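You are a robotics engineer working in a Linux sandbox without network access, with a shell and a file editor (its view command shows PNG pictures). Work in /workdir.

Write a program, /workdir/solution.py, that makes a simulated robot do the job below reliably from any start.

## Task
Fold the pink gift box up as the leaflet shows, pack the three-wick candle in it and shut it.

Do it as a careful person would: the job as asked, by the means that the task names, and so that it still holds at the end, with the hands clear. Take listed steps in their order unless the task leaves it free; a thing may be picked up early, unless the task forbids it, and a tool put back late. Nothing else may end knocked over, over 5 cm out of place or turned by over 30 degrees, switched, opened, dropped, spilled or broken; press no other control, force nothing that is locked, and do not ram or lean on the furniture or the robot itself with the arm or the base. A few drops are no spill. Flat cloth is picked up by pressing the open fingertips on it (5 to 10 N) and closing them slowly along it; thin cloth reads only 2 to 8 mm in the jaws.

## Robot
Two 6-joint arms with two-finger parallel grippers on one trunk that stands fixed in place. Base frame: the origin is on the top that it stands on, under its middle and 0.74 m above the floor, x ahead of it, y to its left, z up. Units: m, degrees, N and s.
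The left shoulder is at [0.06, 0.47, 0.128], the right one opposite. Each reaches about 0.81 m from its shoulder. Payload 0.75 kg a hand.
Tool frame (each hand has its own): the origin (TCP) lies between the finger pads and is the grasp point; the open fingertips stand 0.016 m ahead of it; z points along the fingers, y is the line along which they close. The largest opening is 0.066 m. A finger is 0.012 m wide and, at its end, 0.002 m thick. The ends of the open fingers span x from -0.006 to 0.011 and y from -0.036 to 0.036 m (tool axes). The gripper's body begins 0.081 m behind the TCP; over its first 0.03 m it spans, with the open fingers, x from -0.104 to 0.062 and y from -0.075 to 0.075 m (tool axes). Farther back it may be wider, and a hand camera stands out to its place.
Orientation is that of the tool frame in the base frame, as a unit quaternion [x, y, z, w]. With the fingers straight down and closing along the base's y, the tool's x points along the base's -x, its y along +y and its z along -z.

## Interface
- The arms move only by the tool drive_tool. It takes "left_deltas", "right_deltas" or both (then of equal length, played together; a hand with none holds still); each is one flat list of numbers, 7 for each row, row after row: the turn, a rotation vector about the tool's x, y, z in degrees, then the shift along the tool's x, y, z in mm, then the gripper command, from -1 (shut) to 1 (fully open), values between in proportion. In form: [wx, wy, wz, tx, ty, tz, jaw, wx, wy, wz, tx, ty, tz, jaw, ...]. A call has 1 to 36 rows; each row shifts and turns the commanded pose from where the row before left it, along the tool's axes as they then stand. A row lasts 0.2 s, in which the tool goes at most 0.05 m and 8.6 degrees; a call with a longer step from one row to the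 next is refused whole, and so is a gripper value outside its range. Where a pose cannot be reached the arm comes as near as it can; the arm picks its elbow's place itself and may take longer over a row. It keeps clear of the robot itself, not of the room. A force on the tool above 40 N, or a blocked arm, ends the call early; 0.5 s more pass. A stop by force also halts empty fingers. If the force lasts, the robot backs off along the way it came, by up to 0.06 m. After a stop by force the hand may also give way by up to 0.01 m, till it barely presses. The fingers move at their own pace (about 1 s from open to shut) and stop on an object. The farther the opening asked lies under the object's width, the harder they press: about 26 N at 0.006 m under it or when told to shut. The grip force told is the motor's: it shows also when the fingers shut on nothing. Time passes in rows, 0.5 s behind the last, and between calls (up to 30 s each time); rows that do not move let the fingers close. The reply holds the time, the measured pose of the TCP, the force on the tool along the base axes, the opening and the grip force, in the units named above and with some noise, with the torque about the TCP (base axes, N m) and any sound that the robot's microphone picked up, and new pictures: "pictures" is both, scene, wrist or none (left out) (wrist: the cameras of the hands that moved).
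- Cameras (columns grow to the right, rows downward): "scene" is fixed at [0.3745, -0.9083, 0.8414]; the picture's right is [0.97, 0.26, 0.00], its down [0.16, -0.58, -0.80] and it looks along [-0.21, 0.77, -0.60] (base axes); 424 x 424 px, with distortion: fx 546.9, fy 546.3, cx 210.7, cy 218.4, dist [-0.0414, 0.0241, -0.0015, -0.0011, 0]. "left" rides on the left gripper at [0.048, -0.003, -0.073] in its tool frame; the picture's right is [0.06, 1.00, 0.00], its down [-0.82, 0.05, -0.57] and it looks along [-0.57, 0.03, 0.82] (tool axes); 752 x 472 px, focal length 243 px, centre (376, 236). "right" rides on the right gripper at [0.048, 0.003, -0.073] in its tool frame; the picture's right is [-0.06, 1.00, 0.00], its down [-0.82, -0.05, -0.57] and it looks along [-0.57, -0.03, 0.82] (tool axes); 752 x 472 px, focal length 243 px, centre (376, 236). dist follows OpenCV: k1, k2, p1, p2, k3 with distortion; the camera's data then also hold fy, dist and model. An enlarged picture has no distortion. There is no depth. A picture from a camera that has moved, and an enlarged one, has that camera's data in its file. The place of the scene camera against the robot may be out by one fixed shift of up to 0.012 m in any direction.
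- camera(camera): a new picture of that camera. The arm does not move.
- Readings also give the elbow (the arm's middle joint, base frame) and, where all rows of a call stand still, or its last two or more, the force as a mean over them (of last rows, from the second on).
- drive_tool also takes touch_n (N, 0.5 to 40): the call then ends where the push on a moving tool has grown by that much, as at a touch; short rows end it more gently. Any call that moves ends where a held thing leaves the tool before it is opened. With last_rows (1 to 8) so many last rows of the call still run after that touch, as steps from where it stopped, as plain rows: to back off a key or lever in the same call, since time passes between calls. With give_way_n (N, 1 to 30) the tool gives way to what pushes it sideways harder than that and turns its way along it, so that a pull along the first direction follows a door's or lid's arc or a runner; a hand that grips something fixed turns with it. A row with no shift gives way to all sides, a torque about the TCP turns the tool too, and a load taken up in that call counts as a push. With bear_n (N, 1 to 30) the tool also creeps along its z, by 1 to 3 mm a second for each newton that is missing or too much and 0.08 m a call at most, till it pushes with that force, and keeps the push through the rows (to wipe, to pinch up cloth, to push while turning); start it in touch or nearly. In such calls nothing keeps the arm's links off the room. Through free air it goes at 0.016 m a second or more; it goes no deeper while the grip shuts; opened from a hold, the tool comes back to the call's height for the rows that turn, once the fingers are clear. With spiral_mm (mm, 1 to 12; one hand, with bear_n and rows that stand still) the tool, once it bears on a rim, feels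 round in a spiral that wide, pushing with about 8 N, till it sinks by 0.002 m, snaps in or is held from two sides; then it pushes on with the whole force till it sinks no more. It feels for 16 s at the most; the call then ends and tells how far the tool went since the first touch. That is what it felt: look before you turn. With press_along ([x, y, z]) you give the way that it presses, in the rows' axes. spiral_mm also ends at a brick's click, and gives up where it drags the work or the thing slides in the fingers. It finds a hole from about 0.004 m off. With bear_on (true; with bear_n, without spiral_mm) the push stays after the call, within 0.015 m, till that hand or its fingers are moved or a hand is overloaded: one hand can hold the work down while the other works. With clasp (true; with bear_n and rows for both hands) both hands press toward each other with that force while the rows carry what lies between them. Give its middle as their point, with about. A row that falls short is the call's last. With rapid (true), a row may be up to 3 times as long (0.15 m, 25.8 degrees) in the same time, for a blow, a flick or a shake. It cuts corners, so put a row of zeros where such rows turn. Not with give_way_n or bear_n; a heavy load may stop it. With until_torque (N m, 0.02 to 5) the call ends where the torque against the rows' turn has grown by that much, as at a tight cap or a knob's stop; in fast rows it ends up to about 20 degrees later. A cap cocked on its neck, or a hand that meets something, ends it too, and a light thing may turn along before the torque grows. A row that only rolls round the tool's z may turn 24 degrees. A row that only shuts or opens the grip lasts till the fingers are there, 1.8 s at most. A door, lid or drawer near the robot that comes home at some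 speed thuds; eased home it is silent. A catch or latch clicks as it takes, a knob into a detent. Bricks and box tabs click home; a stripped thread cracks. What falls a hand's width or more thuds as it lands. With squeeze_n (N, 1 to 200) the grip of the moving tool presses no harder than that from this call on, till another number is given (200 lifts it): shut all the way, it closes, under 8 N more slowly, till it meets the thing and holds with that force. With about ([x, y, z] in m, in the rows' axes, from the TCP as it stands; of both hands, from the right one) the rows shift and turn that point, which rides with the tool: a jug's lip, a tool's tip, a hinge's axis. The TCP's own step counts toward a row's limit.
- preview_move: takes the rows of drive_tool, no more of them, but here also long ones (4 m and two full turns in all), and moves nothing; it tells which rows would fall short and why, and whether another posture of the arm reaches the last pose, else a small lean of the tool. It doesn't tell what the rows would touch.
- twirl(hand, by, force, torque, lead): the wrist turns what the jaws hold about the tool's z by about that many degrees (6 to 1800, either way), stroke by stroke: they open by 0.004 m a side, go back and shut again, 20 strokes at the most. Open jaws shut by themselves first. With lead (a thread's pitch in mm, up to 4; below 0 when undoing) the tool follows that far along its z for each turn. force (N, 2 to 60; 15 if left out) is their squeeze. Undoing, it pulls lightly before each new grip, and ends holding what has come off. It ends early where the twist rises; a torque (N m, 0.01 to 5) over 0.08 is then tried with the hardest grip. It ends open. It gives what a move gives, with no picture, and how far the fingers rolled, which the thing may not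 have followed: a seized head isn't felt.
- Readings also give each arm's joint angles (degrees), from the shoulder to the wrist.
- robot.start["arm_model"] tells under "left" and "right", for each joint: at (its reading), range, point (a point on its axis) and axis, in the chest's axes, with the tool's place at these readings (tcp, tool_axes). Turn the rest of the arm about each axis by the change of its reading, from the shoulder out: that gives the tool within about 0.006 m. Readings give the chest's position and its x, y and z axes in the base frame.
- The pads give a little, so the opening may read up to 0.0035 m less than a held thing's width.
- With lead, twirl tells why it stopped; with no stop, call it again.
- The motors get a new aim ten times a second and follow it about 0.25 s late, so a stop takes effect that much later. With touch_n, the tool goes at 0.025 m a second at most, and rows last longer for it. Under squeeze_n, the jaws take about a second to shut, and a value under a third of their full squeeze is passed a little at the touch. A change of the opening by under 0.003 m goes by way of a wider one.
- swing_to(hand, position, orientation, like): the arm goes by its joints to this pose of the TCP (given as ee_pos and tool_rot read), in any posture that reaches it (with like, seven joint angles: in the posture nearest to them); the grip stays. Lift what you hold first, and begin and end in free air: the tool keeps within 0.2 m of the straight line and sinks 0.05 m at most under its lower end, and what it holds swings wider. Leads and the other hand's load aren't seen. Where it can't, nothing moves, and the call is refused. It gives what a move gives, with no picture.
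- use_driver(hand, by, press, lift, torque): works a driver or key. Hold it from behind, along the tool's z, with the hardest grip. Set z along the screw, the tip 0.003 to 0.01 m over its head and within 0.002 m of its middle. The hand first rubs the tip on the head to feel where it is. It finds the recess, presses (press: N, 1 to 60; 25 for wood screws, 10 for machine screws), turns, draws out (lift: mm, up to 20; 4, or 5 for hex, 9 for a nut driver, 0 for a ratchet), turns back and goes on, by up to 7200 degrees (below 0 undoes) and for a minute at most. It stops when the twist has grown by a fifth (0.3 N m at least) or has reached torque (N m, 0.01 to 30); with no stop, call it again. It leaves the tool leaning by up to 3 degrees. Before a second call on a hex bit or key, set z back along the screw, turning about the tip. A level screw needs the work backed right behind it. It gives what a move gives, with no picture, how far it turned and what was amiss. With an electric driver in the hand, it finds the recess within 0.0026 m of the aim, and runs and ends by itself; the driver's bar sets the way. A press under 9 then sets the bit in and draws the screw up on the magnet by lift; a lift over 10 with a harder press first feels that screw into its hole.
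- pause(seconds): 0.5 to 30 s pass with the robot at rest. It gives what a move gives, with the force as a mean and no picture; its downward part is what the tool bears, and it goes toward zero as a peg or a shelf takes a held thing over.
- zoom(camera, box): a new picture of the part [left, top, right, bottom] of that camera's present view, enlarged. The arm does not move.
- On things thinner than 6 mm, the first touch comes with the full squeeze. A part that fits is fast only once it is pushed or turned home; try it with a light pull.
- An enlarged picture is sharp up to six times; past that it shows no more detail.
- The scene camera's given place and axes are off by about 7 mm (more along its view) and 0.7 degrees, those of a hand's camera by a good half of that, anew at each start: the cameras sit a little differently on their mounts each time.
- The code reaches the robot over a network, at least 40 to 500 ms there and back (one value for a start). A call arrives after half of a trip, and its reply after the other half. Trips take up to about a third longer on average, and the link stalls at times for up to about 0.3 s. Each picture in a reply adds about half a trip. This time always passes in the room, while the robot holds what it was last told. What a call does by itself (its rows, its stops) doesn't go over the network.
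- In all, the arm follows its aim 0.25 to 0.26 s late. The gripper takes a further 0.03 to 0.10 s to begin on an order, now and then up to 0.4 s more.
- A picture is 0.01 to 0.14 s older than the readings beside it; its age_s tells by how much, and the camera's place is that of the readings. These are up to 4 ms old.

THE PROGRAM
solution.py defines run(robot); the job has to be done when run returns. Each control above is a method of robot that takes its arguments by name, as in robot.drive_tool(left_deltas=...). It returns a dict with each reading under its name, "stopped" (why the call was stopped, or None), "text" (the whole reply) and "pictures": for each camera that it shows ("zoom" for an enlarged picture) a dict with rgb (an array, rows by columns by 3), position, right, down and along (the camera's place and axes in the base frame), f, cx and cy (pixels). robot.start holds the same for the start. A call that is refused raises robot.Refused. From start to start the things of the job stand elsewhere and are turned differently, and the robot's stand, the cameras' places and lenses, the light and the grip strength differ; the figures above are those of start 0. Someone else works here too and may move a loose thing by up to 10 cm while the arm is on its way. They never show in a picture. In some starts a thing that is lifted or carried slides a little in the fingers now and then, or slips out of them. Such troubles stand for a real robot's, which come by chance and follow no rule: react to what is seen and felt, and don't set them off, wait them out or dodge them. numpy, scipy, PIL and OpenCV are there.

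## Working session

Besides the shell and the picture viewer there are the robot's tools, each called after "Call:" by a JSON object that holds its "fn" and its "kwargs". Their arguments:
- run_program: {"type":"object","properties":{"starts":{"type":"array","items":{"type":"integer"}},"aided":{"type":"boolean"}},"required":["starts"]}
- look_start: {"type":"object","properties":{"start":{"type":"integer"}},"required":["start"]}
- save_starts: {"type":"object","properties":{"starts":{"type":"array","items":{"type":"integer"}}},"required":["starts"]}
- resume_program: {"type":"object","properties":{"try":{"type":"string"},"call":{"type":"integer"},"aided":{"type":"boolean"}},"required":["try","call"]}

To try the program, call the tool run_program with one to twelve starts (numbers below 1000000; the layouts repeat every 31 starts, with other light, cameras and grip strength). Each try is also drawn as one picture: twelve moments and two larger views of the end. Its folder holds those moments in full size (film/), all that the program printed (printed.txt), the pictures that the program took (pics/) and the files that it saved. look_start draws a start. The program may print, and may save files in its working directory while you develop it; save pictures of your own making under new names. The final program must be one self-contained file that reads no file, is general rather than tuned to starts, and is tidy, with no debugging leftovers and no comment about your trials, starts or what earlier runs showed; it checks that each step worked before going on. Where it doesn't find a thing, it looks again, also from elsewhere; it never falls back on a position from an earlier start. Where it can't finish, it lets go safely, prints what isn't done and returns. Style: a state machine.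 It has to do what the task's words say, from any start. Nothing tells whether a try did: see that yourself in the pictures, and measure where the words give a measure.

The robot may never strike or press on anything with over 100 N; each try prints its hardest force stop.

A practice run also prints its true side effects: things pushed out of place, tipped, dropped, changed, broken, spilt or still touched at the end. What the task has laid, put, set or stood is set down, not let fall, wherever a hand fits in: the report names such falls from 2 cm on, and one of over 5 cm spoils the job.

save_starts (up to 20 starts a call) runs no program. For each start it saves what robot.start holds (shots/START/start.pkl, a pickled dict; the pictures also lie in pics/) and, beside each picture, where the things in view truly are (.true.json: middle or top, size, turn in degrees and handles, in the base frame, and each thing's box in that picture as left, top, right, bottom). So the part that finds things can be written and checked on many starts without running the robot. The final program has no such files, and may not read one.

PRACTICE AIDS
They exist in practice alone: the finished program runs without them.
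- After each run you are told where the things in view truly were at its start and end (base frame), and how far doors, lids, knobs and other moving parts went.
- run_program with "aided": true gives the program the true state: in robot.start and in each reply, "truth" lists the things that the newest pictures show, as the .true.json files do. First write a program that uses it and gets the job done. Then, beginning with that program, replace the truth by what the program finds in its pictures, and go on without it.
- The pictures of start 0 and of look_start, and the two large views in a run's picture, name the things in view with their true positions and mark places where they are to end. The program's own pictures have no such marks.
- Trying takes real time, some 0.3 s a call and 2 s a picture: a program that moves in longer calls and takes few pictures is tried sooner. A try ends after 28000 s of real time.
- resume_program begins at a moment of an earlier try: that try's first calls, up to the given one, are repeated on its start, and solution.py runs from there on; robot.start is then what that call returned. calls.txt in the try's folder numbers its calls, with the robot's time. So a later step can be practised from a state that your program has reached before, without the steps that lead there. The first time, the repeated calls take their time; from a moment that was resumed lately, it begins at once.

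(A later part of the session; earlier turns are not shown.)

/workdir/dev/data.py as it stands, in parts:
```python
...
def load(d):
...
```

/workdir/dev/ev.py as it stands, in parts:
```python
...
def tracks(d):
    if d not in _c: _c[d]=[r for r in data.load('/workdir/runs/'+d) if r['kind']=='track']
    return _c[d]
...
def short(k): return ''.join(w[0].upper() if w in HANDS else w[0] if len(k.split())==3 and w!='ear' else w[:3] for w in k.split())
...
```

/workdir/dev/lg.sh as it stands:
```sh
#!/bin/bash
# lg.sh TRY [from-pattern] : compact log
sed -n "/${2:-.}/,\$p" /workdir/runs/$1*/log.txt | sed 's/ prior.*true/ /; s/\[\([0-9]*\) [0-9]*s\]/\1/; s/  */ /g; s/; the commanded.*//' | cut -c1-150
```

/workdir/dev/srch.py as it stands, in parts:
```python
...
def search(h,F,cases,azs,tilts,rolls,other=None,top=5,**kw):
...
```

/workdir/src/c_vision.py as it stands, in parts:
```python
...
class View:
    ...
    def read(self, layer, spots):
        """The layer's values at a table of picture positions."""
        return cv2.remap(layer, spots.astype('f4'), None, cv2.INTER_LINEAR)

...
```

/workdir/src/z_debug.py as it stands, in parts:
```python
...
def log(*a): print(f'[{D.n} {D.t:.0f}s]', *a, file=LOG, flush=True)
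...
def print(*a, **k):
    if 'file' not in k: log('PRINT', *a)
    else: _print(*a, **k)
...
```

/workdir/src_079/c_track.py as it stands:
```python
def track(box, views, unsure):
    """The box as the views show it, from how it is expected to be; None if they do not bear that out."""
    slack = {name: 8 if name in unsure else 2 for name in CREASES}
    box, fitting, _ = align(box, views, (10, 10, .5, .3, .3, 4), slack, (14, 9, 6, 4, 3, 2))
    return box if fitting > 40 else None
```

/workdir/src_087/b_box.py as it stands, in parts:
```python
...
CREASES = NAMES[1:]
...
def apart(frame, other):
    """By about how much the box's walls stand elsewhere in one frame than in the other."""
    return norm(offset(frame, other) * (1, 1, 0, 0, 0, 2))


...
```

View /workdir/runs/094_start122/film/09_654s.png

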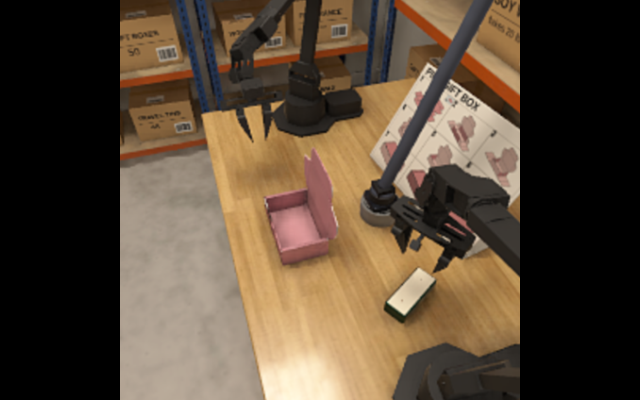

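```bash
cd /workdir; dev/lg.sh 094_start95 "== raise_side left" | head -44; echo; dev/lg.sh 094_start112 "== raise_side left" | sed -n '10,32p'; echo;  dev/lg.sh 094_start96 "== raise_side left" | sed -n '10,20p'
```

```text
241 == raise_side left
242 . let_go:1243 | l g31 e[-2,-1,-2] F[8,-9,-2]
245 . hold:1256 | r g66 e[0,2,-3] F[-4,-5,-4]
245 confirm 0.58 apart 0.9
246 . hold:1257 | r g44 e[-1,0,-1] F[-6,-10,2]
247 . hold:1258 | r g2 e[-1,-3,0] F[-3,-4,1]
248 . hold:1265 box[211.0, -1.0, -1.0] | r g2 e[1,-1,0] F[7,12,-2]
249 . hold:1266 | r g2 e[1,-1,1] F[4,10,14]
250 . hold:1267 | l g66 e[-1,1,-6] F[3,-4,-6]
251 track 2 [212.0, -2.0, -1.0] cpu 1.5 agree 0.65 
 saw | off 
253 . raise_side:1362 | l g50 e[1,-1,0] F[3,0,5]
254 . raise_side:1363 box[214.0, -8.0, 0.0] | r g2 e[3,2,-4] F[-1,1,-7]
255 . raise_side:1364 Lout=3 box[216.0, -9.0, 0.0] | l g50 e[3,0,1] F[-6,7,3]
256 . raise_side:1366 Ltop=13 Lout=17 Linn=11 box[213.0, -7.0, 0.0] | l g50 e[0,0,-2] F[1,-3,-12] | r g2 e[3,3,3] F[1,1,12]
257 . raise_side:1367 Lfear=73 Lout=4 | l g40 e[-1,0,-4] F[-8,12,-2] | r g2 e[3,3,2] F[3,2,17]
258 . raise_side:1369 Ltop=24 Linn=-1 | l g40 e[-1,0,-1] F[9,-6,-2] | r g2 e[3,3,2] F[-1,-2,13]
259 . raise_side:1371 | l g40 e[0,-2,0] F[0,0,-7]
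261 . raise_side:1372 | l g66 e[-1,2,-5] F[3,-1,-5]
262 track 2 [212.0, -7.0, 0.0] cpu 4.0 agree 0.63 
 saw Lout=3 Ltop=23 | off 
262 == raise_side left
264 . raise_side:1362 | l g51 e[1,-1,-1] F[2,-1,5]
265 . raise_side:1363 | r g2 e[3,2,-5] F[0,-1,-9]
266 . raise_side:1364 | l g51 e[2,0,2] F[-6,7,3]
267 . raise_side:1366 Ltop=34 Lout=13 Linn=3 box[213.0, -6.0, 0.0] | l g50 e[0,0,-1] F[1,1,-10] | r g2 e[2,3,2] F[3,7,17]
268 . raise_side:1367 Lout=4 | l g40 e[0,1,-4] F[-8,13,-1] | r g2 e[2,3,2] F[0,2,12]
269 . raise_side:1369 Ltop=27 Linn=-1 | l g40 e[0,0,-1] F[9,-6,0] | r g2 e[2,3,2] F[-2,-2,12]
270 . raise_side:1371 | l g40 e[0,-1,0] F[0,-2,-8]
272 . raise_side:1372 | l g66 e[-2,2,-7] F[1,-2,-6]
273 track 2 [212.0, -6.0, 0.0] cpu 4.1 agree 0.62 
 saw | off 
273 == raise_side left
275 . raise_side:1362 | l g50 e[1,1,0] F[3,-1,4]
276 . raise_side:1363 box[214.0, -5.0, 0.0] | r g2 e[3,2,-4] F[-2,-1,-8]
277 . raise_side:1364 | l g50 e[2,0,0] F[-7,7,4]
278 . raise_side:1366 Ltop=34 Lout=13 Linn=2 box[212.0, -6.0, 0.0] | l g50 e[1,0,0] F[-1,0,-10] | r g2 e[2,3,2] F[2,4,18]
279 . raise_side:1367 Lout=5 | l g40 e[-1,1,-4] F[-8,11,-1] | r g2 e[2,3,2] F[0,0,14]
280 . raise_side:1369 Ltop=28 Linn=-0 | l g40 e[0,-1,-1] F[9,-8,-2] | r g2 e[2,3,2] F[-2,-2,13]
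281 . raise_side:1371 | l g40 e[0,-1,-1] F[0,-1,-8]
283 . raise_side:1372 | l g66 e[-2,3,-6] F[2,-2,-6]
284 track 2 [212.0, -6.0, 0.0] cpu 4.3 agree 0.63 
 saw | off Linn=3
284 == raise_side left

291 track 2 [215.0, 0.0, 0.0] cpu 1.7 agree 0.60 
 saw | off 
293 . raise_side:1362 | l g50 e[2,0,0] F[4,0,4]
294 . raise_side:1363 box[217.0, -4.0, 0.0] | r g2 e[1,3,-7] F[0,0,-8]
295 . raise_side:1364 | l g50 e[4,-1,3] F[-5,7,4]
296 . raise_side:1366 Lout=1 box[216.0, -2.0, -1.0] | l g50 e[1,0,2] F[1,0,-9] | r g2 e[1,2,1] F[1,3,16]
297 . raise_side:1367 | l g40 e[0,-1,-3] F[-8,12,-2] | r g2 e[1,1,1] F[-2,-4,14]
298 . raise_side:1369 | l g40 e[0,0,-1] F[9,-7,-1] | r g2 e[1,1,1] F[-2,-1,14]
299 . raise_side:1371 | l g40 e[0,0,1] F[0,-2,-7]
301 . raise_side:1372 | l g66 e[-2,2,-7] F[0,-1,-7]
302 track 2 [216.0, -1.0, 0.0] cpu 3.8 agree 0.60 
 saw | off 
302 == raise_side left
304 . raise_side:1362 | l g50 e[0,0,0] F[-2,-2,4]
305 . raise_side:1363 box[217.0, -3.0, 0.0] | r g2 e[1,2,-7] F[-1,0,-8]
306 . raise_side:1364 | l g51 e[3,-1,2] F[-5,8,4]
307 . raise_side:1366 Lout=25 Ltop=8 Linn=6 box[217.0, -1.0, 0.0] | l g50 e[1,0,1] F[0,-1,-10] | r g2 e[2,1,1] F[0,3,15]
308 . raise_side:1367 Lfear=90 Lout=90 Ltop=49 Linn=13 Lbear=90 | l g40 e[1,0,0] F[-6,12,1] | r g2 e[2,1,1] F[1,0,13]
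309 . raise_side:1369 Lfear=86 Lout=46 Ltop=22 Linn=2 Lbear=82 | l g40 e[0,-1,0] F[8,-7,-1] | r g2 e[2,1,1] F[-3,-2,11]
310 . raise_side:1371 | l g40 e[-1,-2,1] F[0,-1,-8]
312 . raise_side:1372 | l g66 e[-2,1,-6] F[2,-1,-5]
313 track 2 [217.0, -2.0, 0.0] cpu 3.3 agree 0.55 
 saw Lout=44 Ltop=24 Linn=3 | off 

269 track 2 [218.0, -4.0, -1.0] cpu 1.1 agree 0.63 
 saw | off 
271 . raise_side:1362 | l g50 e[1,-1,3] F[2,1,5]
272 . raise_side:1363 box[222.0, -6.0, -1.0] | r g2 e[3,1,-5] F[-1,-2,-8]
273 . raise_side:1364 | l g50 e[1,0,0] F[-5,6,2]
274 . raise_side:1366 Linn=7 Ltop=8 Lout=22 box[220.0, -8.0, -1.0] | l g50 e[-2,0,-1] F[-1,0,-7] | r g2 e[1,2,1] F[3,7,15]
275 . raise_side:1367 Lfear=90 Linn=13 Ltop=50 Lout=90 Lbear=90 | l g40 e[-2,-1,-3] F[-6,12,1] | r g2 e[1,2,1] F[1,1,14]
276 . raise_side:1369 Lfear=86 Linn=2 Ltop=23 Lout=46 Lbear=82 | l g40 e[0,0,2] F[8,-7,-1] | r g2 e[1,2,1] F[2,6,15]
277 . raise_side:1371 | l g40 e[-2,-2,-1] F[0,-2,-7]
279 . raise_side:1372 | l g66 e[-1,1,-6] F[1,0,-6]
280 track 2 [220.0, -8.0, -1.0] cpu 4.5 agree 0.61 
```

```bash
cd /workdir; cat > dev/rs2.py <<'E'
import sys,glob,pickle,numpy as np
for run in sys.argv[1:]:
  for d in sorted(glob.glob(f'/workdir/runs/{run}_start*')):
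    f=open(d+'/rec.pkl','rb'); M=[]
    while True:
        try: x=pickle.load(f)
        except EOFError: break
        if x['kind']=='move' and (x['at'] or '').startswith('raise_side'): M.append(x)
    if not M: continue
    lines=sorted({int(x['at'].split(':')[1]) for x in M}); first=lines[0]
    for i,x in enumerate(M):
        if int(x['at'].split(':')[1])==first and i+5<len(M):
            y=M[i+4]; z=M[i+5]; b=M[i+3]
            h='left' if y['hands']['left'][1]>30 else 'right'; s=1 if h=='left' else -1
            a=x['ang']; F=x['frame']
            def loc(m):
                T,g=m['hands'][h]; t=m['tbox']; t0=x['tbox']
                p=T[:3,3]+T[:3,:3]@[4.5,0,16]; ya=T[:3,1]*np.sign(T[1,1])*s; p=p+ya*g/2
                q=np.linalg.inv(F)@np.r_[p,1]; dy=(t['centre'][1]-t0['centre'][1])*1000
                return f'({(q[1]-dy)*s:.0f},{q[2]:.0f})'
            g=lambda m,k:round(m['ang'].get(h+' '+k,0))
            print(d.split('_')[-1][5:],h[0],'ears',g(x,'front ear'),g(x,'back ear'),'walls',round(a['front']),round(a['back']),'| in',loc(b),g(b,'outer'),'| scoop',loc(y),g(y,'outer'),g(y,'top'),g(y,'inner'),'| up',g(z,'outer'),g(z,'top'))
E
python3 dev/rs2.py 094 088 | grep " l "; python3 dev/rs2.py 094 | grep " r "
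```

```text
103 l ears 87 79 walls 89 86 | in (187,4) 1 | scoop (172,48) 24 8 7 | up 90 48
110 l ears 84 79 walls 89 86 | in (186,4) 0 | scoop (175,47) 23 8 7 | up 90 50
112 l ears 86 79 walls 89 86 | in (188,6) -1 | scoop (173,50) 1 0 0 | up 1 0
112 l ears 86 79 walls 89 86 | in (187,5) 2 | scoop (172,49) 25 8 6 | up 90 49
115 l ears 84 79 walls 89 86 | in (189,3) 1 | scoop (175,48) 24 7 6 | up 90 49
122 l ears 85 77 walls 90 86 | in (189,5) 0 | scoop (175,49) 24 8 6 | up 90 45
123 l ears 87 81 walls 89 86 | in (189,3) 0 | scoop (175,46) 23 8 7 | up 90 52
93 l ears 86 80 walls 88 84 | in (188,5) 0 | scoop (175,47) 20 8 7 | up 90 48
94 l ears 84 79 walls 89 86 | in (187,3) 0 | scoop (175,48) 24 8 7 | up 90 50
95 l ears 71 80 walls 89 87 | in (193,4) 3 | scoop (176,47) 17 13 11 | up 4 13
95 l ears 73 80 walls 89 87 | in (184,4) 4 | scoop (171,48) 13 34 3 | up 4 34
95 l ears 74 80 walls 89 87 | in (184,3) 4 | scoop (172,48) 13 34 2 | up 5 34
95 l ears 75 80 walls 89 87 | in (185,3) 4 | scoop (172,48) 12 34 2 | up 4 34
96 l ears 86 79 walls 89 86 | in (187,3) 1 | scoop (176,47) 22 8 7 | up 90 50
97 l ears 85 79 walls 89 86 | in (187,5) 0 | scoop (176,47) 22 8 7 | up 90 46
98 l ears 84 78 walls 89 86 | in (186,4) 0 | scoop (174,48) 23 7 6 | up 90 47
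59 l ears 86 78 walls 89 86 | in (186,4) 1 | scoop (176,48) 23 8 7 | up 90 46
62 l ears 89 79 walls 89 87 | in (185,4) 1 | scoop (176,48) 22 8 6 | up 90 50
68 l ears 88 80 walls 89 86 | in (186,5) 0 | scoop (175,47) 21 7 6 | up 90 47
69 l ears 85 76 walls 89 88 | in (187,5) 2 | scoop (173,48) 21 9 8 | up 90 47
70 l ears 76 79 walls 89 86 | in (186,4) 1 | scoop (172,47) 20 10 9 | up 90 50
71 l ears 86 80 walls 89 87 | in (187,4) 0 | scoop (172,49) 25 8 7 | up 90 50
73 l ears 78 78 walls 90 88 | in (188,5) 1 | scoop (174,48) 20 10 9 | up 90 46
75 l ears 85 77 walls 89 86 | in (188,4) 1 | scoop (175,47) 22 8 7 | up 90 49
79 l ears 84 78 walls 89 86 | in (185,4) 0 | scoop (174,48) 23 9 8 | up 90 49
103 r ears 84 82 walls 92 88 | in (185,4) 0 | scoop (173,48) 22 8 6 | up 90 50
110 r ears 83 82 walls 92 86 | in (184,4) 0 | scoop (172,48) 24 8 6 | up 90 50
112 r ears 83 81 walls 92 87 | in (185,4) 1 | scoop (176,46) 22 8 6 | up 90 49
115 r ears 82 82 walls 92 88 | in (183,4) 0 | scoop (172,46) 19 8 6 | up 90 52
122 r ears 82 83 walls 92 87 | in (183,5) 0 | scoop (172,47) 23 8 7 | up 90 52
123 r ears 84 82 walls 92 89 | in (184,5) 0 | scoop (174,46) 21 8 7 | up 90 52
93 r ears 84 81 walls 92 85 | in (180,6) 0 | scoop (171,46) 18 8 6 | up 90 49
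94 r ears 85 78 walls 91 89 | in (178,4) 0 | scoop (169,47) 15 8 7 | up 90 52
95 r ears 83 77 walls 93 90 | in (178,5) 0 | scoop (171,47) 18 8 7 | up 90 53
96 r ears 84 80 walls 92 89 | in (181,5) 0 | scoop (172,48) 24 7 6 | up 90 54
97 r ears 82 83 walls 92 87 | in (188,3) 0 | scoop (174,46) 22 8 6 | up 90 52
98 r ears 84 81 walls 92 88 | in (181,5) 0 | scoop (172,47) 16 8 6 | up 90 53
```

```bash
cd /workdir; for t in 094_start95 088_start70 088_start73 094_start96; do echo $t; dev/lg.sh $t "== fold_ear left front" | sed '/== raise_side left/q' | grep "Lfear" | cut -c1-120; done
```

```text
094_start95
152 . fold_ear:1300 Lfear=166 | l g0 e[2,2,2] F[-4,12,1] | r g2 e[-2,5,-6] F[1,-1,5]
153 . fold_ear:1301 Lfear=84 | l g0 e[-2,1,-3] F[6,-11,-5] | r g2 e[-2,5,-6] F[2,4,7]
 saw Lfear=85 | off 
161 . fold_ear:1301 Lfear=71 Lbear=80 | l g0 e[1,0,-1] F[8,-9,-4] | r g2 e[-2,5,-6] F[3,2,11]
 saw bac=76 Lfear=72 Lbear=81 | off 
088_start70
184 . fold_ear:1289 Lfear=171 | l g0 e[4,0,-1] F[-5,10,0] | r g2 e[-1,2,-4] F[6,4,12]
185 . fold_ear:1290 Lfear=88 | l g0 e[-1,1,-2] F[5,-10,-5] | r g2 e[-1,2,-4] F[1,4,11]
 saw Lfear=88 | off 
193 . fold_ear:1290 Lfear=76 Lbear=79 | l g0 e[2,-2,-2] F[6,-9,-4] | r g2 e[-1,3,-4] F[-1,-3,8]
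 saw bac=76 Lfear=76 Lbear=79 | off 
088_start73
169 . fold_ear:1289 Lfear=165 | l g0 e[3,0,2] F[-6,13,-1] | r g2 e[-2,1,-5] F[4,6,12]
170 . fold_ear:1290 Lfear=86 | l g0 e[-1,0,-1] F[5,-10,-4] | r g2 e[-2,2,-5] F[4,8,10]
 saw Lfear=86 | off 
178 . fold_ear:1290 Lfear=78 Lbear=78 | l g0 e[0,-1,0] F[8,-8,-3] | r g2 e[-3,4,-6] F[-2,-2,6]
 saw bac=75 Lfear=79 Lbear=79 | off 
094_start96
170 . fold_ear:1300 Lfear=169 | l g0 e[3,2,0] F[-5,10,1] | r g2 e[-3,3,-5] F[5,4,12]
171 . fold_ear:1301 Lfear=86 | l g0 e[0,-1,-2] F[4,-8,-4] | r g2 e[-3,3,-5] F[2,3,10]
 saw Lfear=87 | off 
```

```bash
cd /workdir; dev/lg.sh 094_start110 "== raise_wall back" | sed -n '1,3p;12,75p' | cut -c1-130; dev/lg.sh 094_start110 "== flip_ear front" | sed '/== raise_wall front/q' | grep -v "sight\|confirm" | cut -c1-120 | head -40
```

```text
169 == raise_wall back
172 . raise_wall:1183 | l g0 e[3,-1,-3] F[0,-2,5]
173 . raise_wall:1184 | l g0 e[3,-2,-1] F[4,-10,13]
181 . raise_wall:1193 bac=137 Rbear=-26 | r g2 e[1,3,1] F[-10,-5,10]
183 . press_back_wall:1217 | l g0 e[-1,-1,1] F[-2,15,0]
184 . press_back_wall:1218 | l g0 e[-4,2,-3] F[0,-16,4]
185 . press_back_wall:1220 Rbear=-7 | r g24 e[1,2,-2] F[-2,0,-8]
187 . press_back_wall:1222 | r g0 e[1,-1,-1] F[3,2,5]
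188 . press_back_wall:1224 Lbear=-11 bac=143 Rbear=-12 | l g0 e[-8,3,-1] F[-1,-12,11] | r g0 e[-6,3,-3] F[-4,-5,13]
189 . press_back_wall:1224 Lbear=-20 bac=147 Rbear=-21 | l g0 e[-9,4,2] F[-1,-17,17] | r g0 e[-7,4,0] F[-6,-5,19]
190 . press_back_wall:1224 bac=143 box[218.0, -36.0, 44.0] | l g0 e[-2,5,-1] F[-2,13,0] | r g0 e[1,3,1] F[-4,-6,-2]
191 . press_back_wall:1224 Lbear=-25 bac=148 Rbear=-25 | l g0 e[-7,4,3] F[0,-14,19] | r g0 e[0,3,4] F[2,4,23]
192 . press_back_wall:1224 Lbear=-16 bac=140 Rbear=-16 box[219.0, -32.0, 44.0] | l g0 e[-2,6,-4] F[-1,11,-2] | r g0 e[-4,4,-6] F[4
193 . press_back_wall:1226 Lbear=-11 bac=136 Rbear=-7 | l g0 e[0,2,-9] F[1,2,-7]
194 . press_back_wall:1226 Rbear=-5 | l g0 e[-1,2,-2] F[0,-11,1]
195 . press_back_wall:1227 bac=86 box[229.0, -20.0, 50.0] | r g0 e[2,1,1] F[4,10,-4]
196 . press_back_wall:1230 | r g0 e[3,0,-2] F[-10,-7,-3]
199 . press_back_wall:1232 | l g66 e[-2,0,-1] F[7,-7,3] | r g66 e[-1,0,-3] F[4,0,-5]
200 track 3 [229.0, -20.0, 50.0] cpu 14.7 agree 0.54 
 saw fro=16 bac=99 Lfear=-3 Lbear=-14 Ltop=-1 Rfear=4 Rbear=-5 | off fro=-55 bac=13
200 == drag_blank
203 . drag_blank:1089 | r g66 e[0,1,11] F[-5,-9,5]
203 confirm 0.60 apart 4.0
204 STOP go_both stopped in row 5 (right hand): the force on the tool passed its limit at 40 N (the readings are from after the st
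204 . drag_blank:1090 box[231.0, -14.0, 63.0] | l g11 e[0,1,53] F[-1,2,-8] | r g23 e[6,-3,68] F[-1,-1,-6]
205 . drag_blank:1090 Lfear=-3 fro=63 bac=107 box[229.0, -7.0, 65.0] | l g0 e[-4,-2,16] F[1,-3,7] | r g0 e[5,2,18] F[2,2,4]
206 . drag_blank:1092 fro=56 bac=101 Rbear=-2 box[232.0, -3.0, 65.0] | l g0 e[-1,0,8] F[1,-4,5] | r g0 e[5,3,12] F[2,3,4]
207 . drag_blank:1093 fro=52 bac=85 box[245.0, 23.0, 44.0] | l g0 e[0,7,2] F[-7,9,1] | r g0 e[5,5,-1] F[6,9,-3]
208 . drag_blank:1095 | l g0 e[0,7,1] F[-6,11,1] | r g0 e[5,3,-1] F[6,8,-2]
209 . drag_blank:1097 fro=56 box[246.0, 25.0, 44.0] | l g0 e[-1,0,5] F[3,-6,-6] | r g0 e[8,-6,13] F[-1,-1,-7]
210 . drag_blank:1098 | l g0 e[2,-3,9] F[-1,1,-8] | r g0 e[6,-2,12] F[0,0,-7]
213 . drag_blank:1099 | l g64 e[-1,-1,-1] F[6,-7,1] | r g66 e[0,0,-2] F[3,5,-3]
214 track 3 [246.0, 26.0, 44.0] cpu 23.9 None 
 saw None | off None
217 . drag_blank:1099 | l g66 e[-1,2,-4] F[-4,1,-6] | r g66 e[-2,1,-3] F[-5,0,-6]
220 track 3 [246.0, 26.0, 44.0] cpu 44.4 agree 0.74 
 saw fro=31 bac=85 Lfear=10 Rbear=-2 Rinn=-1 | off Lfear=12 fro=-24
220 == drag_blank
223 . drag_blank:1089 | r g66 e[1,8,14] F[6,-3,16]
223 confirm -0.59 apart 1.8
223 PRINT drag_blank: the box has moved
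223 == recover
224 . back_away:1846 | l g66 e[1,1,-1] F[2,-4,5]
225 . back_away:1847 bac=92 | l g66 e[-3,0,1] F[-2,-1,-8]
227 . back_away:1846 lid=4 Rwin=-0 | r g66 e[2,1,0] F[12,16,6]
228 . back_away:1847 lid=2 | r g66 e[2,2,-6] F[9,8,2]
230 . recover:1856 | l g66 e[-1,1,-3] F[4,-4,0] | r g66 e[0,1,-3] F[6,4,-2]
231 track 3 [245.0, 27.0, 44.0] cpu 20.7 agree 0.75 
 saw fro=57 Rfear=2 Rtop=1 Rinn=1 | off Lfear=12
231 == fold_ear left front
233 . hold:1256 | r g66 e[1,1,-2] F[4,5,3]
233 confirm 0.63 apart 3.0
234 . hold:1257 | r g44 e[-3,-1,-2] F[2,1,4]
235 . hold:1258 fro=90 bac=83 box[249.0, 30.0, 44.0] | r g2 e[0,-1,-2] F[12,18,2]
236 . hold:1265 bac=81 box[219.0, 0.0, -1.0] | r g2 e[3,-1,-2] F[8,10,-3]
237 . hold:1266 | r g2 e[2,-1,-1] F[4,12,14]
238 . hold:1267 | l g66 e[0,0,1] F[2,-2,-1]
239 track 2 [219.0, -1.0, -1.0] cpu 1.7 agree 0.70 
 saw fro=89 bac=82 lid=1 Lfear=1 | off 
241 . fold_ear:1295 | l g0 e[-1,-1,0] F[3,-3,6]
242 . fold_ear:1300 Lfear=166 | l g0 e[1,2,1] F[-5,13,0] | r g2 e[1,0,-1] F[8,8,12]
243 . fold_ear:1301 Lfear=85 | l g0 e[-2,1,-2] F[6,-11,-4] | r g2 e[1,0,-1] F[2,0,9]
244 . fold_ear:1302 | l g0 e[-2,0,-2] F[-1,1,-8]
246 . fold_ear:1303 | l g47 e[0,0,-1] F[7,-4,-1]
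247 track 2 [218.0, -2.0, 0.0] cpu 1.2 agree 0.69 
 saw Lfear=85 | off 
247 == fold_ear left back
68 == flip_ear front
70 . flip_ear:1119 | r g65 e[-1,3,-3] F[-4,-6,-5]
71 . flip_ear:1120 | r g65 e[-1,2,-1] F[2,1,4]
72 . flip_ear:1121 | r g66 e[-1,2,-1] F[3,4,17]
73 . flip_ear:1121 | r g66 e[-1,2,0] F[3,5,19]
74 . flip_ear:1124 | r g66 e[-1,0,0] F[-5,-10,0]
75 . flip_ear:1125 | r g65 e[-1,1,0] F[2,2,17]
76 . flip_ear:1133 | r g65 e[-1,1,0] F[0,4,19]
77 . flip_ear:1134 | r g57 e[-2,1,0] F[1,-2,12]
78 . flip_ear:1138 Rfear=12 box[171.0, -2.0, 3.0] | r g38 e[-2,1,-3] F[-3,-15,14]
79 . flip_ear:1140 box[169.0, 4.0, 4.0] | r g66 e[0,-2,2] F[-2,-8,-4]
80 . flip_ear:1141 | r g66 e[-1,0,-5] F[6,13,-1]
81 . flip_ear:1130 | r g66 e[-2,0,-2] F[6,12,-2]
82 . flip_ear:1131 | r g66 e[-2,0,-2] F[1,3,5]
83 . flip_ear:1132 Rfear=9 | r g65 e[-2,1,1] F[-2,-5,8]
84 . flip_ear:1133 Rfear=3 | r g65 e[-2,0,0] F[-1,0,16]
85 . flip_ear:1134 Rfear=0 box[170.0, 1.0, 4.0] | r g48 e[-2,-1,0] F[0,1,12]
86 . flip_ear:1140 Rfear=8 box[169.0, 6.0, 5.0] | r g66 e[-1,-2,-4] F[-1,-2,-8]
87 . flip_ear:1141 | r g66 e[-1,1,-2] F[-5,-12,-2]
89 . flip_ear:1144 | l g66 e[-1,0,-5] F[2,-2,-5] | r g66 e[-1,0,-5] F[1,0,-9]
90 track 3 [169.0, 6.0, 5.0] cpu 2.0 agree 0.74 
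 saw Rfear=8 | off 
90 == flip_ear front
92 . flip_ear:1119 | r g66 e[-1,3,-3] F[-3,-5,-5]
93 . flip_ear:1120 | r g66 e[-1,0,0] F[1,2,4]
94 . flip_ear:1121 | r g66 e[-2,2,-1] F[2,4,17]
95 . flip_ear:1124 | r g66 e[-1,1,0] F[-5,-11,1]
96 . flip_ear:1125 | r g65 e[-1,1,0] F[1,1,14]
97 . flip_ear:1133 | r g66 e[0,1,0] F[3,5,17]
98 . flip_ear:1134 | r g56 e[-2,1,0] F[-2,-4,11]
99 . flip_ear:1138 Rfear=41 box[168.0, 9.0, 5.0] | r g47 e[-1,2,0] F[-1,-15,18]
100 . flip_ear:1140 Rfear=17 box[167.0, 15.0, 6.0] | r g66 e[-1,1,-1] F[-1,-6,-5]
101 . flip_ear:1141 | r g66 e[-1,-1,-5] F[5,13,0]
103 . flip_ear:1144 | l g66 e[0,-1,-1] F[3,-2,-1] | r g66 e[-1,1,-4] F[1,0,-8]
104 track 3 [167.0, 15.0, 6.0] cpu 1.9 agree 0.74 
 saw Rfear=16 | off 
104 == drag_blank
107 . drag_blank:1089 | r g66 e[0,2,-3] F[-3,-6,-5]
108 . drag_blank:1090 | l g0 e[-1,0,-1] F[3,-2,5] | r g0 e[1,-1,-1] F[2,2,5]
109 . drag_blank:1092 | l g0 e[0,2,0] F[4,-1,22] | r g0 e[1,1,1] F[2,1,18]
```

```bash
cd /workdir; cat src/c_track.py; cat dev/ev1.py | cut -c1-200; cat dev/ev.py | cut -c1-200; nproc
```

```text
SIDE_STAGES = [(outer, top, inner) for outer in range(0, 91, 15) for top in (0, 22, 45, 68, 90)
               for inner in (0, 30, 60, 92) if inner < top + 40 and top < outer + 30]
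GUESSES = {('front',): range(0, 111, 5), ('back',): range(0, 111, 4), ('lid',): range(-28, 93, 4),
           ('tuck',): range(-18, 130, 6),
           **{(f'{side} outer', f'{side} top', f'{side} inner'): SIDE_STAGES for side in HANDS},
           **{(f'{side} {flap}',): range(-42, 125, 6) for side in HANDS for flap in ('front ear', 'back ear', 'wing')}}


def silhouette(box, view):
    """Where the box should cover the picture, at half size."""
    mask = np.zeros(view.card.shape, 'u1')
    spots = view.project(on_panels(box.panels()[RIM_PANEL], RIM + 1.5 * Z))
    for k in range(len(NAMES)):
        outline = spots[(RIM_PANEL == k) & (spots[:, 0] != -999)]
        if len(outline):
            cv2.fillPoly(mask, [np.round(outline * 4).astype('i4')], 1, shift=3)
    return mask


def rim_evidence(box, views, reach=3):
    """For each panel, how many of its rim points are in plain sight, and how many of those lie on an edge."""
    shown, fitting = np.zeros((2, len(NAMES)))
    for view in views:
        _, panel, spots, normal, gain = seen_rims(box, view)
        if len(spots):
            miss, plain = view.pink_edges(spots, normal, reach)
            width = np.hypot(1, .5 * norm(gain, axis=1)) * reach / 3
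            shown += np.bincount(panel, view.read(view.open, spots[None])[0], len(NAMES))
            fitting += np.bincount(panel, plain * np.exp(-(miss / width) ** 2 / 2), len(NAMES))
    return shown, fitting


def merit(box, views, reach=3):
    """How well the box explains the views: by the card that it covers, and by the edges that its rims lie on."""
    shown, fitting = rim_evidence(box, views, reach)
    covered = sum(view.card[silhouette(box, view) > 0].sum()
                  * (2 * norm(view.camera[:3, 3] - box.frame[:3, 3]) / view.focal) ** 2 for view in views)
    return (fitting - .42 * shown).sum() + covered / 50


def agreement(box, views):
    """The share of the rims in sight that lie on edges, marked down where the table shows in place of card."""
    shown, fitting = rim_evidence(box, views)
    within = np.concatenate([view.card[cv2.erode(silhouette(box, view), np.ones((3, 3))) > 0] for view in views])
    return fitting.sum() / (shown.sum() + 15) - 6 * (within < -.75).sum() / ((abs(within) > .2).sum() + 1)


def settle(box, views, slack, reaches=(9, 6, 4, 3, 2)):
    return align(box, views, (8, 8, 1.5, 1, 1, 3), slack, reaches)[0]


def scan(box, views, slack, creases, doubt):
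    """The box with these creases at any other angles that explain the views better by more than the doubt."""
    def fitted(guess, loss):
        fit = settle(guess, views, {**slack, **dict.fromkeys(creases, 3)})
        return merit(fit, views) - loss, Box(fit.frame, box.angles).bent({name: fit.angles[name] for name in creases})

    guesses = sorted((box.bent(dict(zip(creases, np.atleast_1d(guess)))) for guess in GUESSES[creases]),
                     key=lambda guess: -merit(guess, views, 6))
    fits = [fitted(box, 0)] + [fitted(guess, doubt) for guess in guesses[:1 + len(creases)]]
    return max(fits, key=lambda fit: fit[0])[1]


def follow(box, views, worked_on, fixed):
    """Fits the box to the views; creases whose panels are not found near their places are tried at all angles."""
    slack = {name: 3 if name in worked_on else 1 for name in CREASES if name not in fixed}
    found = settle(box, views, slack, (14, 9, 6, 4, 3, 2))
    for creases in GUESSES:
        shown, fitting = np.array(rim_evidence(found, views)) @ TURNED_BY[:, CREASES.index(creases[0])]
        if creases[0] in slack and (creases[0] in worked_on or fitting < .5 * shown - 10):
            doubt = (2 if creases[0] in worked_on else 14) + 6 * len(creases)
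            box = scan(Box(found.frame, box.angles), views, slack, creases, doubt)
            found = settle(box, views, slack)
    return found


def track(starts, views, worked_on, fixed=()):
    """The box as the views show it, fitted from one start after another until all agrees; None if none will do."""
    fits = []
    for start in starts:
        found = follow(start, views, worked_on, fixed)
        shown, fitting = rim_evidence(found, views)
        score = agreement(found, views)
        if score > .38:
            fits.append((merit(found, views), found))
        if score > .47 and (.4 * shown - fitting).max() < 15:
            break
    return max(fits, key=lambda fit: fit[0])[1] if fits else None

"chained evaluation: [MODE=ok|stale|early] ev1.py run... ; prints errors above limits"
exec(open('/workdir/dev/ev.py').read())
import os
from multiprocessing import Pool
MODE=os.environ.get('MODE','ok')
def expect(r):
    e={k:r['angles'][k] for k in r['unsure']}; s=r['step']
    if len(e)>15: return e
    if s=='raise_wall front': e['front']=72
    if s=='raise_wall back': e.update({'back':90,'right back ear':-26,'left back ear':-26})
    if s.startswith('fold_ear') and s.endswith('back') and 'back' in e: e={k:78 if 'ear' in k else 74 for k in e}
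    if s.startswith('right_back') and 'back' in e: e={k:79 if 'ear' in k else 90 for k in e}
    if s.startswith('right_back') and r['ang']['right outer']>20: e['right outer']=38
    if s=='raise_side right' and len(e)==3: e['back']=83
    return e
def one(d):
    out=[]; last=None; t0=time.process_time(); res=[]; fixed=set(); rs=tracks(d)
    for i,r in enumerate(rs):
        if len(r['views'])<3 or not r['ang']: continue
        vs=[v for v,h in zip(data.views(r,View),(LEFT,RIGHT,0)) if h!=r['holder']]; e=expect(r)
        if r['step']=='recover' and last: e=dict(last.angles)
        if MODE=='early':
            n=[x for x in rs[i+1:] if len(x['views'])==3]
            if not n: continue
            e=expect(n[0]); last=Box(None,{**r['angles'],**r['ang']})
            if len(e)>15 or all(abs(e[k]-last.angles[k])<10 for k in e): continue
        elif r['step'].startswith('seat_side') and len(e)==3 and d[:3]>'069':
            h=r['step'].split()[1]; fixed|={k for k in CREASES if k.startswith(h) and 'wing' not in k}
        angles=dict(r['angles']) if last is None else {**last.angles,**(e if MODE!='stale' else {}),**dict.fromkeys(fixed,90)}
        DBG=[]; B=Box(r['frame'],angles); A=Box(r['frame'],(last or B).angles)
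        if MODE=='moved': rng=np.random.default_rng(i); F=r['frame']@place(*rng.uniform(-70,70,2),rng.uniform(-25,25)); B=search_box(Box(F,B.angles),vs,128,40); A=B
        found=track([B,A] if A.angles!=B.angles else [B],vs,e,fixed)
        if not found: out.append(f"{d[2:]} {i} {r['step']} NONE (aided {'ok' if r['found'] else 'none'})"); continue
        last=found
        ok=[k for k in CREASES if r['fresh'].get(k,-99)>=r['n']-2]
        err={k:found.angles[k]-r['ang'][k] for k in ok}
        res.append((d,i,r['step'],found.frame,found.angles,err,list(e),list(DBG)))
        lim=float(os.environ.get('LIM',6))
        bad=' '.join(f"{short(k)}{'*'*(k in e)}={found.angles[k]:.0f}({r['ang'][k]:.0f})" for k in ok if abs(err[k])>(lim if k not in('back','front','lid') else lim/2))
        o=offset(found.frame,r['found'][0] if r['found'] else tplace(r['tbox']))
        if norm(o[:2])>(3 if r['found'] else 12) or abs(o[5])>1.5: bad+=f" frame{o[[0,1,5]].round(1).tolist()}{'' if r['found'] else ' vs truth'}"
        if bad: out.append(f"{d[2:].replace('_start',':')} {i} {r['step']}: {bad}")
    return out+[f'{d} cpu {time.process_time()-t0:.0f} for {len(res)}, scans {sum(len(x[7]) for x in res)}'],res
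if __name__=='__main__':
    cv2.setNumThreads(1)
    with Pool(2) as p: outs=p.map(one,sys.argv[1:],1)
    for o,_ in outs: print('\n'.join(o))
    pickle.dump([x for _,r in outs for x in r],open('/workdir/dev/ev1.pkl','wb'))
"evaluation helpers for the tracker: exec this file"
import sys,glob,time,pickle; sys.path.insert(0,'/workdir/dev')
import data
exec(''.join(open(f'/workdir/src/{f}.py').read() for f in ('a_base','b_box','c_vision','c_track')))
_c={}
def tracks(d):
    if d not in _c: _c[d]=[r for r in data.load('/workdir/runs/'+d) if r['kind']=='track']
    return _c[d]
def tplace(t): return place(*np.array(t['centre'][:2])*1000,t['yaw']-90)
def short(k): return ''.join(w[0].upper() if w in HANDS else w[0] if len(k.split())==3 and w!='ear' else w[:3] for w in k.split())
def overlay(box,v,scale=1,col=(0,255,0),img=None):
    im=cv2.resize(np.clip(v.rgb-4,0,255).astype('u1')[...,::-1],None,fx=scale,fy=scale,interpolation=cv2.INTER_CUBIC) if img is None else img
    if box is not None:
        for s in seen_rims(box,v)[2]: cv2.circle(im,tuple(np.round((s+.5)*scale-.5).astype(int).tolist()),1,col,-1)
    return im
def row(ims,h):
    return np.hstack([cv2.resize(i,(round(i.shape[1]*h/i.shape[0]),h),interpolation=cv2.INTER_AREA) for i in ims])
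def sheet(rows,name='/workdir/pics/m1.png'):
    w=max(r.shape[1] for r in rows); cv2.imwrite(name,np.vstack([np.pad(r,((0,0),(0,w-r.shape[1]),(0,0))) for r in rows]))
2
```

```bash
cd /workdir; sed -n 1,175p src/c_vision.py
```

```text
# ------------------------------------------------------------------------------------------------------ vision

def ramp(value, low, high):
    return np.clip((value - low) / (high - low), 0, 1)


def given_camera(picture):
    left, _, right = np.linalg.svd(np.column_stack([picture['right'], picture['down'], picture['along']]))
    return pose(left @ right, np.array(picture['position']) * 1000)


class View:
    """A picture, sorted by colour, with its camera's place and how far that may be off (mm, degrees)."""

    def __init__(self, picture, camera, slack):
        self.camera, self.given, self.slack = camera, camera, np.repeat(slack, 3)
        self.focal, self.centre = picture['f'], vec(picture['cx'], picture['cy']) - .5
        self.rgb = cv2.GaussianBlur(picture['rgb'].astype('f4'), (0, 0), .6) + 4
        red, green, blue = np.log(self.rgb).transpose(2, 0, 1)
        magenta, lit = red + blue - 2 * green, ramp(self.rgb[..., 0], 45, 65)
        self.pink = ramp(magenta, .1, .22) * ramp(red - green, .08, .16) * ramp(blue - green, -.55, -.45) * lit
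        self.wood = ramp(-magenta, .04, .12) * ramp(green - blue, .2, .3) * ramp(red - green, .03, .1) * lit
        light = self.rgb[..., 1] / np.median(np.r_[self.rgb[..., 1][self.wood > .8], 140])
        white = ramp(blue - green, -.33, -.25) * ramp(-magenta, -.14, -.08) * ramp(green - red, -.22, -.16)
        self.wax, self.shaded_wax = white * ramp(light, .72, .92), white * ramp(light, .45, .6)
        self.clear = np.maximum(self.wood * ramp(self.rgb[..., 0], 90, 110), self.wax / 2)
        self.card = (self.pink * ramp(self.rgb[..., 0], 60, 150) - self.clear)[::2, ::2]
        dim = (self.rgb[..., 0] < 100) & (self.pink < .5)
        self.open = 1 - cv2.dilate(cv2.erode(dim.astype('f4'), np.ones((7, 7))), np.ones((11, 11)))

    def project(self, points):
        """Picture positions of points; far outside the picture for those behind the camera."""
        local = carry(inverse(self.camera), points)
        depth = local[..., 2:]
        return np.where(depth > 10, local[..., :2] / np.maximum(depth, 10) * self.focal + self.centre, -999)

    def shows(self, spots):
        return ((spots > 4) & (spots < np.array(self.pink.shape[::-1]) - 5)).all(-1)

    def read(self, layer, spots):
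        """The layer's values at a table of picture positions."""
        return cv2.remap(layer, spots.astype('f4'), None, cv2.INTER_LINEAR)

    def across(self, points, along, outward):
        """For points on an edge: picture position, the edge's normal there, and pixels along it for a mm's shift."""
        spots = self.project(points)
        normal = unit(self.project(points + .1 * along) - spots) @ [[0, -1], [1, 0]]
        normal *= np.sign(((self.project(points + .1 * outward) - spots) * normal).sum(1))[:, None]
        local = carry(inverse(self.camera), points)
        gain = np.c_[normal, -(normal * local[:, :2]).sum(1) / local[:, 2]] * self.focal / local[:, 2:]
        return spots, normal, gain @ self.camera[:3, :3].T

    def edges(self, inside, spots, normal, reach):
        """How far along each normal a patch of the layer inside ends in an edge, and how plain that edge is."""
        steps = np.arange(-reach - 3, reach + 3.1, .5)
        lines = spots[:, None] + normal[:, None] * steps[:, None]
        colour, patch = self.read(self.rgb, lines), self.read(inside, lines)
        slope = norm(colour[:, 7:-3] - colour[:, 3:-7], axis=2)
        before, here, after = slope[:, :-2], slope[:, 1:-1], slope[:, 2:]
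        plain = (ramp(here / (norm(colour[:, 2:-10], axis=2) + 1), .03, .14) * patch[:, 2:-10]
                 * (.7 + .3 * ramp(patch[:, 2:-10] - patch[:, 9:-3], 0, .5))
                 * (here >= np.maximum(before, after)) * (colour[:, 12:, 0] > 3))
        best = np.arange(len(spots)), (plain * np.exp(-(steps[6:-6] / reach) ** 2 / 2)).argmax(1)
        shift = (after - before)[best] / (8 * here - 4 * before - 4 * after + 1e-3)[best]
        return steps[6:-6][best[1]] + np.clip(shift, -.25, .25), plain[best]

    def pink_edges(self, spots, normal, reach):
        """The edges of the card along the normals, apart from those where a hand covers it."""
        miss, plain = self.edges(self.pink, spots, normal, reach)
        return miss, plain * self.read(self.open, (spots + normal * miss[:, None])[None])[0]


def seen_rims(box, view):
    """The points of the box's rims that the view should show: place, panel, and what View.across tells of them."""
    frames = box.panels()
    eye = np.einsum('kji,kj->ki', frames[:, :3, :3], view.camera[:3, 3] - frames[:, :3, 3])
    fold = vec(180, *(box.angles[name] for name in CREASES))[RIM_CREASE]
    facing = unit(eye[RIM_PANEL] - RIM - 1.5 * Z)[:, 2]
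    mitre = -np.sign(facing) * 1.5 * np.tan(rad(np.clip(fold, -100, 100)) / 2) * (RIM_CREASE > 0)
    flat = RIM + RIM_NORMAL * mitre[:, None] + np.outer(1.5 + 1.5 * np.sign(facing), Z)
    points = on_panels(frames[RIM_PANEL], flat)
    spots = view.project(points)
    index = np.flatnonzero((abs(fold) > 35) & (abs(facing) > .12) & view.shows(spots))
    local = (points[index] - frames[:, None, :3, 3]) @ frames[:, :3, :3]
    ray = eye[:, None] - local
    share = (1.5 - local[..., 2]) / np.where(ray[..., 2] == 0, 1e-9, ray[..., 2])
    hidden = (share > 0) & (share < 1) & (panel_at(local + ray * share[..., None]) == np.arange(len(NAMES))[:, None])
    index = index[~hidden.any(0)]
    axes = frames[RIM_PANEL[index], :3, :3]
    outward = np.einsum('nij,nj->ni', axes, RIM_NORMAL[index])
    return points[index], RIM_PANEL[index], *view.across(points[index], np.cross(axes[:, :, 2], outward), outward)


def robust_step(rows, misses, weights, reach, total, slack):
    """The step that best makes up for the misses, outliers apart, with total + step held within slack of zero.

    Gives the step and the weight matrix of what the misses told about it.
    """
    step = np.zeros(len(slack))
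    for width in (reach, reach / 2, reach / 3, reach / 4):
        weighed = rows.T * weights / (1 + ((misses - rows @ step) / max(width, .8)) ** 2)
        step = np.linalg.solve(weighed @ rows + np.diag(slack ** -2), weighed @ misses - total / slack ** 2)
    return step, weighed @ rows


def align(box, views, frame_slack, angle_slack, reaches):
    """Shifts the box, its creases and the cameras, each within its slack, until the rims lie on the edges seen.

    Gives the box, the number of rim points that fit, and the weight matrix of what the edges told.
    """
    slack = np.r_[frame_slack, [angle_slack.get(name, 1e-3) for name in CREASES], *(view.slack for view in views)]
    first = 6 + len(CREASES)
    total = np.zeros(len(slack))
    for view in views:
        view.camera = view.given
    for reach in reaches:
        rows, misses, weights = [np.zeros((0, len(slack)))], [[]], [[]]
        frames = box.panels()[1:]
        axes, pivots = np.einsum('kij,kj->ki', frames[:, :3, :3], CREASE_AXIS[1:]), on_panels(frames, CREASE_POINT[1:])
        for k, view in enumerate(views):
            points, panel, spots, normal, gain = seen_rims(box, view)
            if not len(points):
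                continue
            miss, plain = view.pink_edges(spots, normal, reach)
            row = np.zeros((len(points), len(slack)))
            row[:, :6] = np.c_[gain, rad(np.cross(points - box.frame[:3, 3], gain))]
            row[:, 6:first] = rad((np.cross(points[:, None] - pivots, gain[:, None]) * axes).sum(2)) * TURNED_BY[panel]
            row[:, first + 6 * k:first + 6 * k + 6] = -np.c_[gain, rad(np.cross(points - view.camera[:3, 3], gain))]
            spread = np.hypot(.6, .5 * norm(gain, axis=1))
            rows.append(row / spread[:, None])
            misses.append(miss / spread)
            weights.append(plain ** 2 / 4)
        rows, misses, weights = np.vstack(rows), np.concatenate(misses), np.concatenate(weights)
        step, told = robust_step(rows, misses, weights, reach, total, slack)
        total += step
        fitting = int(((abs(misses - rows @ step) < 1.2) & (weights > .05)).sum())
        box = Box(nudged(box.frame, step[:6]), {name: box.angles[name] + step[6 + k] for k, name in enumerate(CREASES)})
        for k, view in enumerate(views):
            view.camera = nudged(view.camera, step[first + 6 * k:first + 6 * k + 6])
    return box, fitting, told


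def places_around(frame, reach, step, turn, turn_step):
    """A grid of frames on the table round the given one."""
    shifts = np.arange(-(reach // step), reach // step + 1) * step
    grid = np.stack(np.meshgrid(frame[0, 3] + shifts, frame[1, 3] + shifts), -1).reshape(-1, 2)
    turns = heading(frame) + np.arange(-(turn // turn_step), turn // turn_step + 1) * turn_step
    frames = np.repeat([place(0, 0, angle) for angle in turns], len(grid), 0)
    frames[:, :2, 3] = np.tile(grid, (len(turns), 1))
    return frames


def best_place(frames, points, weights, views, layers):
    """Of many frames, the one that puts the weighted points on the highest values of the views' layers."""
    scores = []
    for batch in np.array_split(frames, len(frames) // 500 + 1):
        spread = points @ batch[:, :3, :3].transpose(0, 2, 1) + batch[:, None, :3, 3]
        scores.append(sum(view.read(layer, view.project(spread)) @ weights for view, layer in zip(views, layers)))
    return frames[np.concatenate(scores).argmax()]


def search_box(box, views, reach, turn):
    """Finds the box, with its creases as they are, within reach and turn of where it is taken to be."""
    points = Box(np.eye(4), box.angles).face_points()
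    layers = [cv2.GaussianBlur(view.pink - view.wood, (0, 0), 2) for view in views]
    frame = box.frame
    for grid, some in (((reach, 16, turn, 8), points[::4]), ((16, 4, 8, 2), points[::2])):
        frame = best_place(places_around(frame, *grid), some, np.ones(len(some)), views, layers)
    return Box(frame, box.angles)


def oblong(length, width, spacing):
    """Points and normals round an oblong whose length lies along v."""
    return along_outline(vec((1, -1), (1, 1), (-1, 1), (-1, -1)) * (width / 2, length / 2), spacing)
```

```bash
cd /workdir; cat > dev/ev5.py <<'E'
"errors of recorded tracks"
exec(open('/workdir/dev/ev.py').read())
import re
for run in sys.argv[1:]:
  for d in sorted(glob.glob(f'/workdir/runs/{run}_start*')):
    d=d.split('/')[-1]; L=[l for l in open(f'/workdir/runs/{d}/log.txt') if ' track ' in l]
    for i,r in enumerate(tracks(d)):
        if not r['found']: print(d,i,r['step'],'NONE'); continue
        F,A=r['found']; ok=[k for k in CREASES if r['fresh'].get(k,-99)>=r['n']-2]
        bad=' '.join(f"{short(k)}={A[k]:.0f}({r['ang'][k]:.0f})" for k in ok if abs(A[k]-r['ang'][k])>8)
        sur=' '.join(f"{short(k)}{r['angles'][k]:.0f}>{A[k]:.0f}" for k in CREASES if k not in r['unsure'] and abs(A[k]-r['angles'][k])>20)
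        ag=re.search(r'agree (\S+)',L[i])[1]; mv=apart(F,r['frame'])
        if bad or sur or mv>18 or float(ag)<.5: print(d,i,r['step'],'agree',ag,f'moved {mv:.0f}','BAD '+bad if bad else '','SURPRISE '+sur if sur else '')
E
python3 dev/ev5.py 080 087 088 094 | sed 's/_start/:/'
```

```text
080:12 21 roll_side left agree 0.49 moved 1 BAD Lfear=81(90) Lbear=81(89) 
080:14 7 raise_wall back agree 0.74 moved 24  
080:15 32 shut_lid right agree 0.49 moved 5  
080:18 8 fold_ear left front agree 0.66 moved 2 BAD fro=102(90) 
080:18 9 fold_ear left front agree 0.67 moved 1 BAD fro=102(90) 
080:18 32 shut_lid right agree 0.53 moved 22  
087:26 33 shut_lid right agree 0.49 moved 2  
088:61 7 raise_wall back NONE
088:61 8 raise_wall back agree 0.68 moved 96  
088:62 23 pack_candle NONE
088:62 24 pack_candle agree 0.62 moved 178  
088:70 1 drag_blank agree 0.71 moved 31  
088:70 21 raise_side left agree 0.61 moved 3 BAD Lfear=76(88) 
088:70 22 roll_side left agree 0.58 moved 1 BAD Lfear=76(90) 
088:73 18 seat_side right agree 0.58 moved 1 BAD Rtop=82(90) Rinn=98(89) 
088:73 19 raise_side left agree 0.59 moved 3 BAD Rtop=82(90) Rinn=98(89) 
088:73 20 raise_side left agree 0.55 moved 4 BAD Rtop=82(90) Rinn=98(89) 
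088:73 21 roll_side left agree 0.49 moved 2 BAD Lfear=79(90) Rtop=82(90) Rinn=98(89) 
088:73 22 seat_side left agree 0.53 moved 2 BAD Rtop=82(90) Rinn=98(89) 
088:73 23 pack_candle agree 0.53 moved 0 BAD Rtop=82(90) Rinn=98(89) 
088:73 24 bend_flap left wing agree 0.51 moved 2 BAD Rtop=82(90) 
088:73 25 bend_flap left wing agree 0.52 moved 1 BAD Rtop=82(90) 
088:73 26 fold_wing left agree 0.50 moved 1 BAD Rtop=82(91) Rinn=98(89) 
088:73 27 bend_flap right wing agree 0.54 moved 3 BAD Rtop=82(90) Rinn=98(89) 
088:73 28 bend_flap right wing agree 0.55 moved 1 BAD Rtop=82(90) Rinn=98(89) 
088:73 29 fold_wing right agree 0.54 moved 2 BAD Rtop=82(90) Rinn=98(89) 
088:73 30 bend_flap right tuck agree 0.53 moved 1 BAD Rtop=82(90) Rinn=98(89) 
088:73 31 shut_lid right agree 0.52 moved 1 BAD Rtop=82(90) Rinn=98(89) 
094:103 6 raise_wall back agree 0.74 moved 19  
094:110 9 raise_wall back agree 0.54 moved 30 BAD fro=16(71) bac=99(86) SURPRISE fro72>16
094:110 10 drag_blank NONE
094:110 11 drag_blank agree 0.74 moved 109 BAD fro=31(56) Lfear=10(-2) 
094:110 12 recover agree 0.75 moved 2 BAD Lfear=10(-2) 
094:112 7 raise_wall back agree 0.72 moved 27  
094:112 22 roll_side left agree 0.49 moved 1  
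094:115 20 roll_side left agree 0.49 moved 1  
094:122 7 raise_wall back agree 0.75 moved 28  
094:122 21 roll_side left agree 0.53 moved 2 BAD Lbear=79(89) 
094:93 8 raise_wall back NONE
094:93 9 raise_wall back agree 0.74 moved 44  
```

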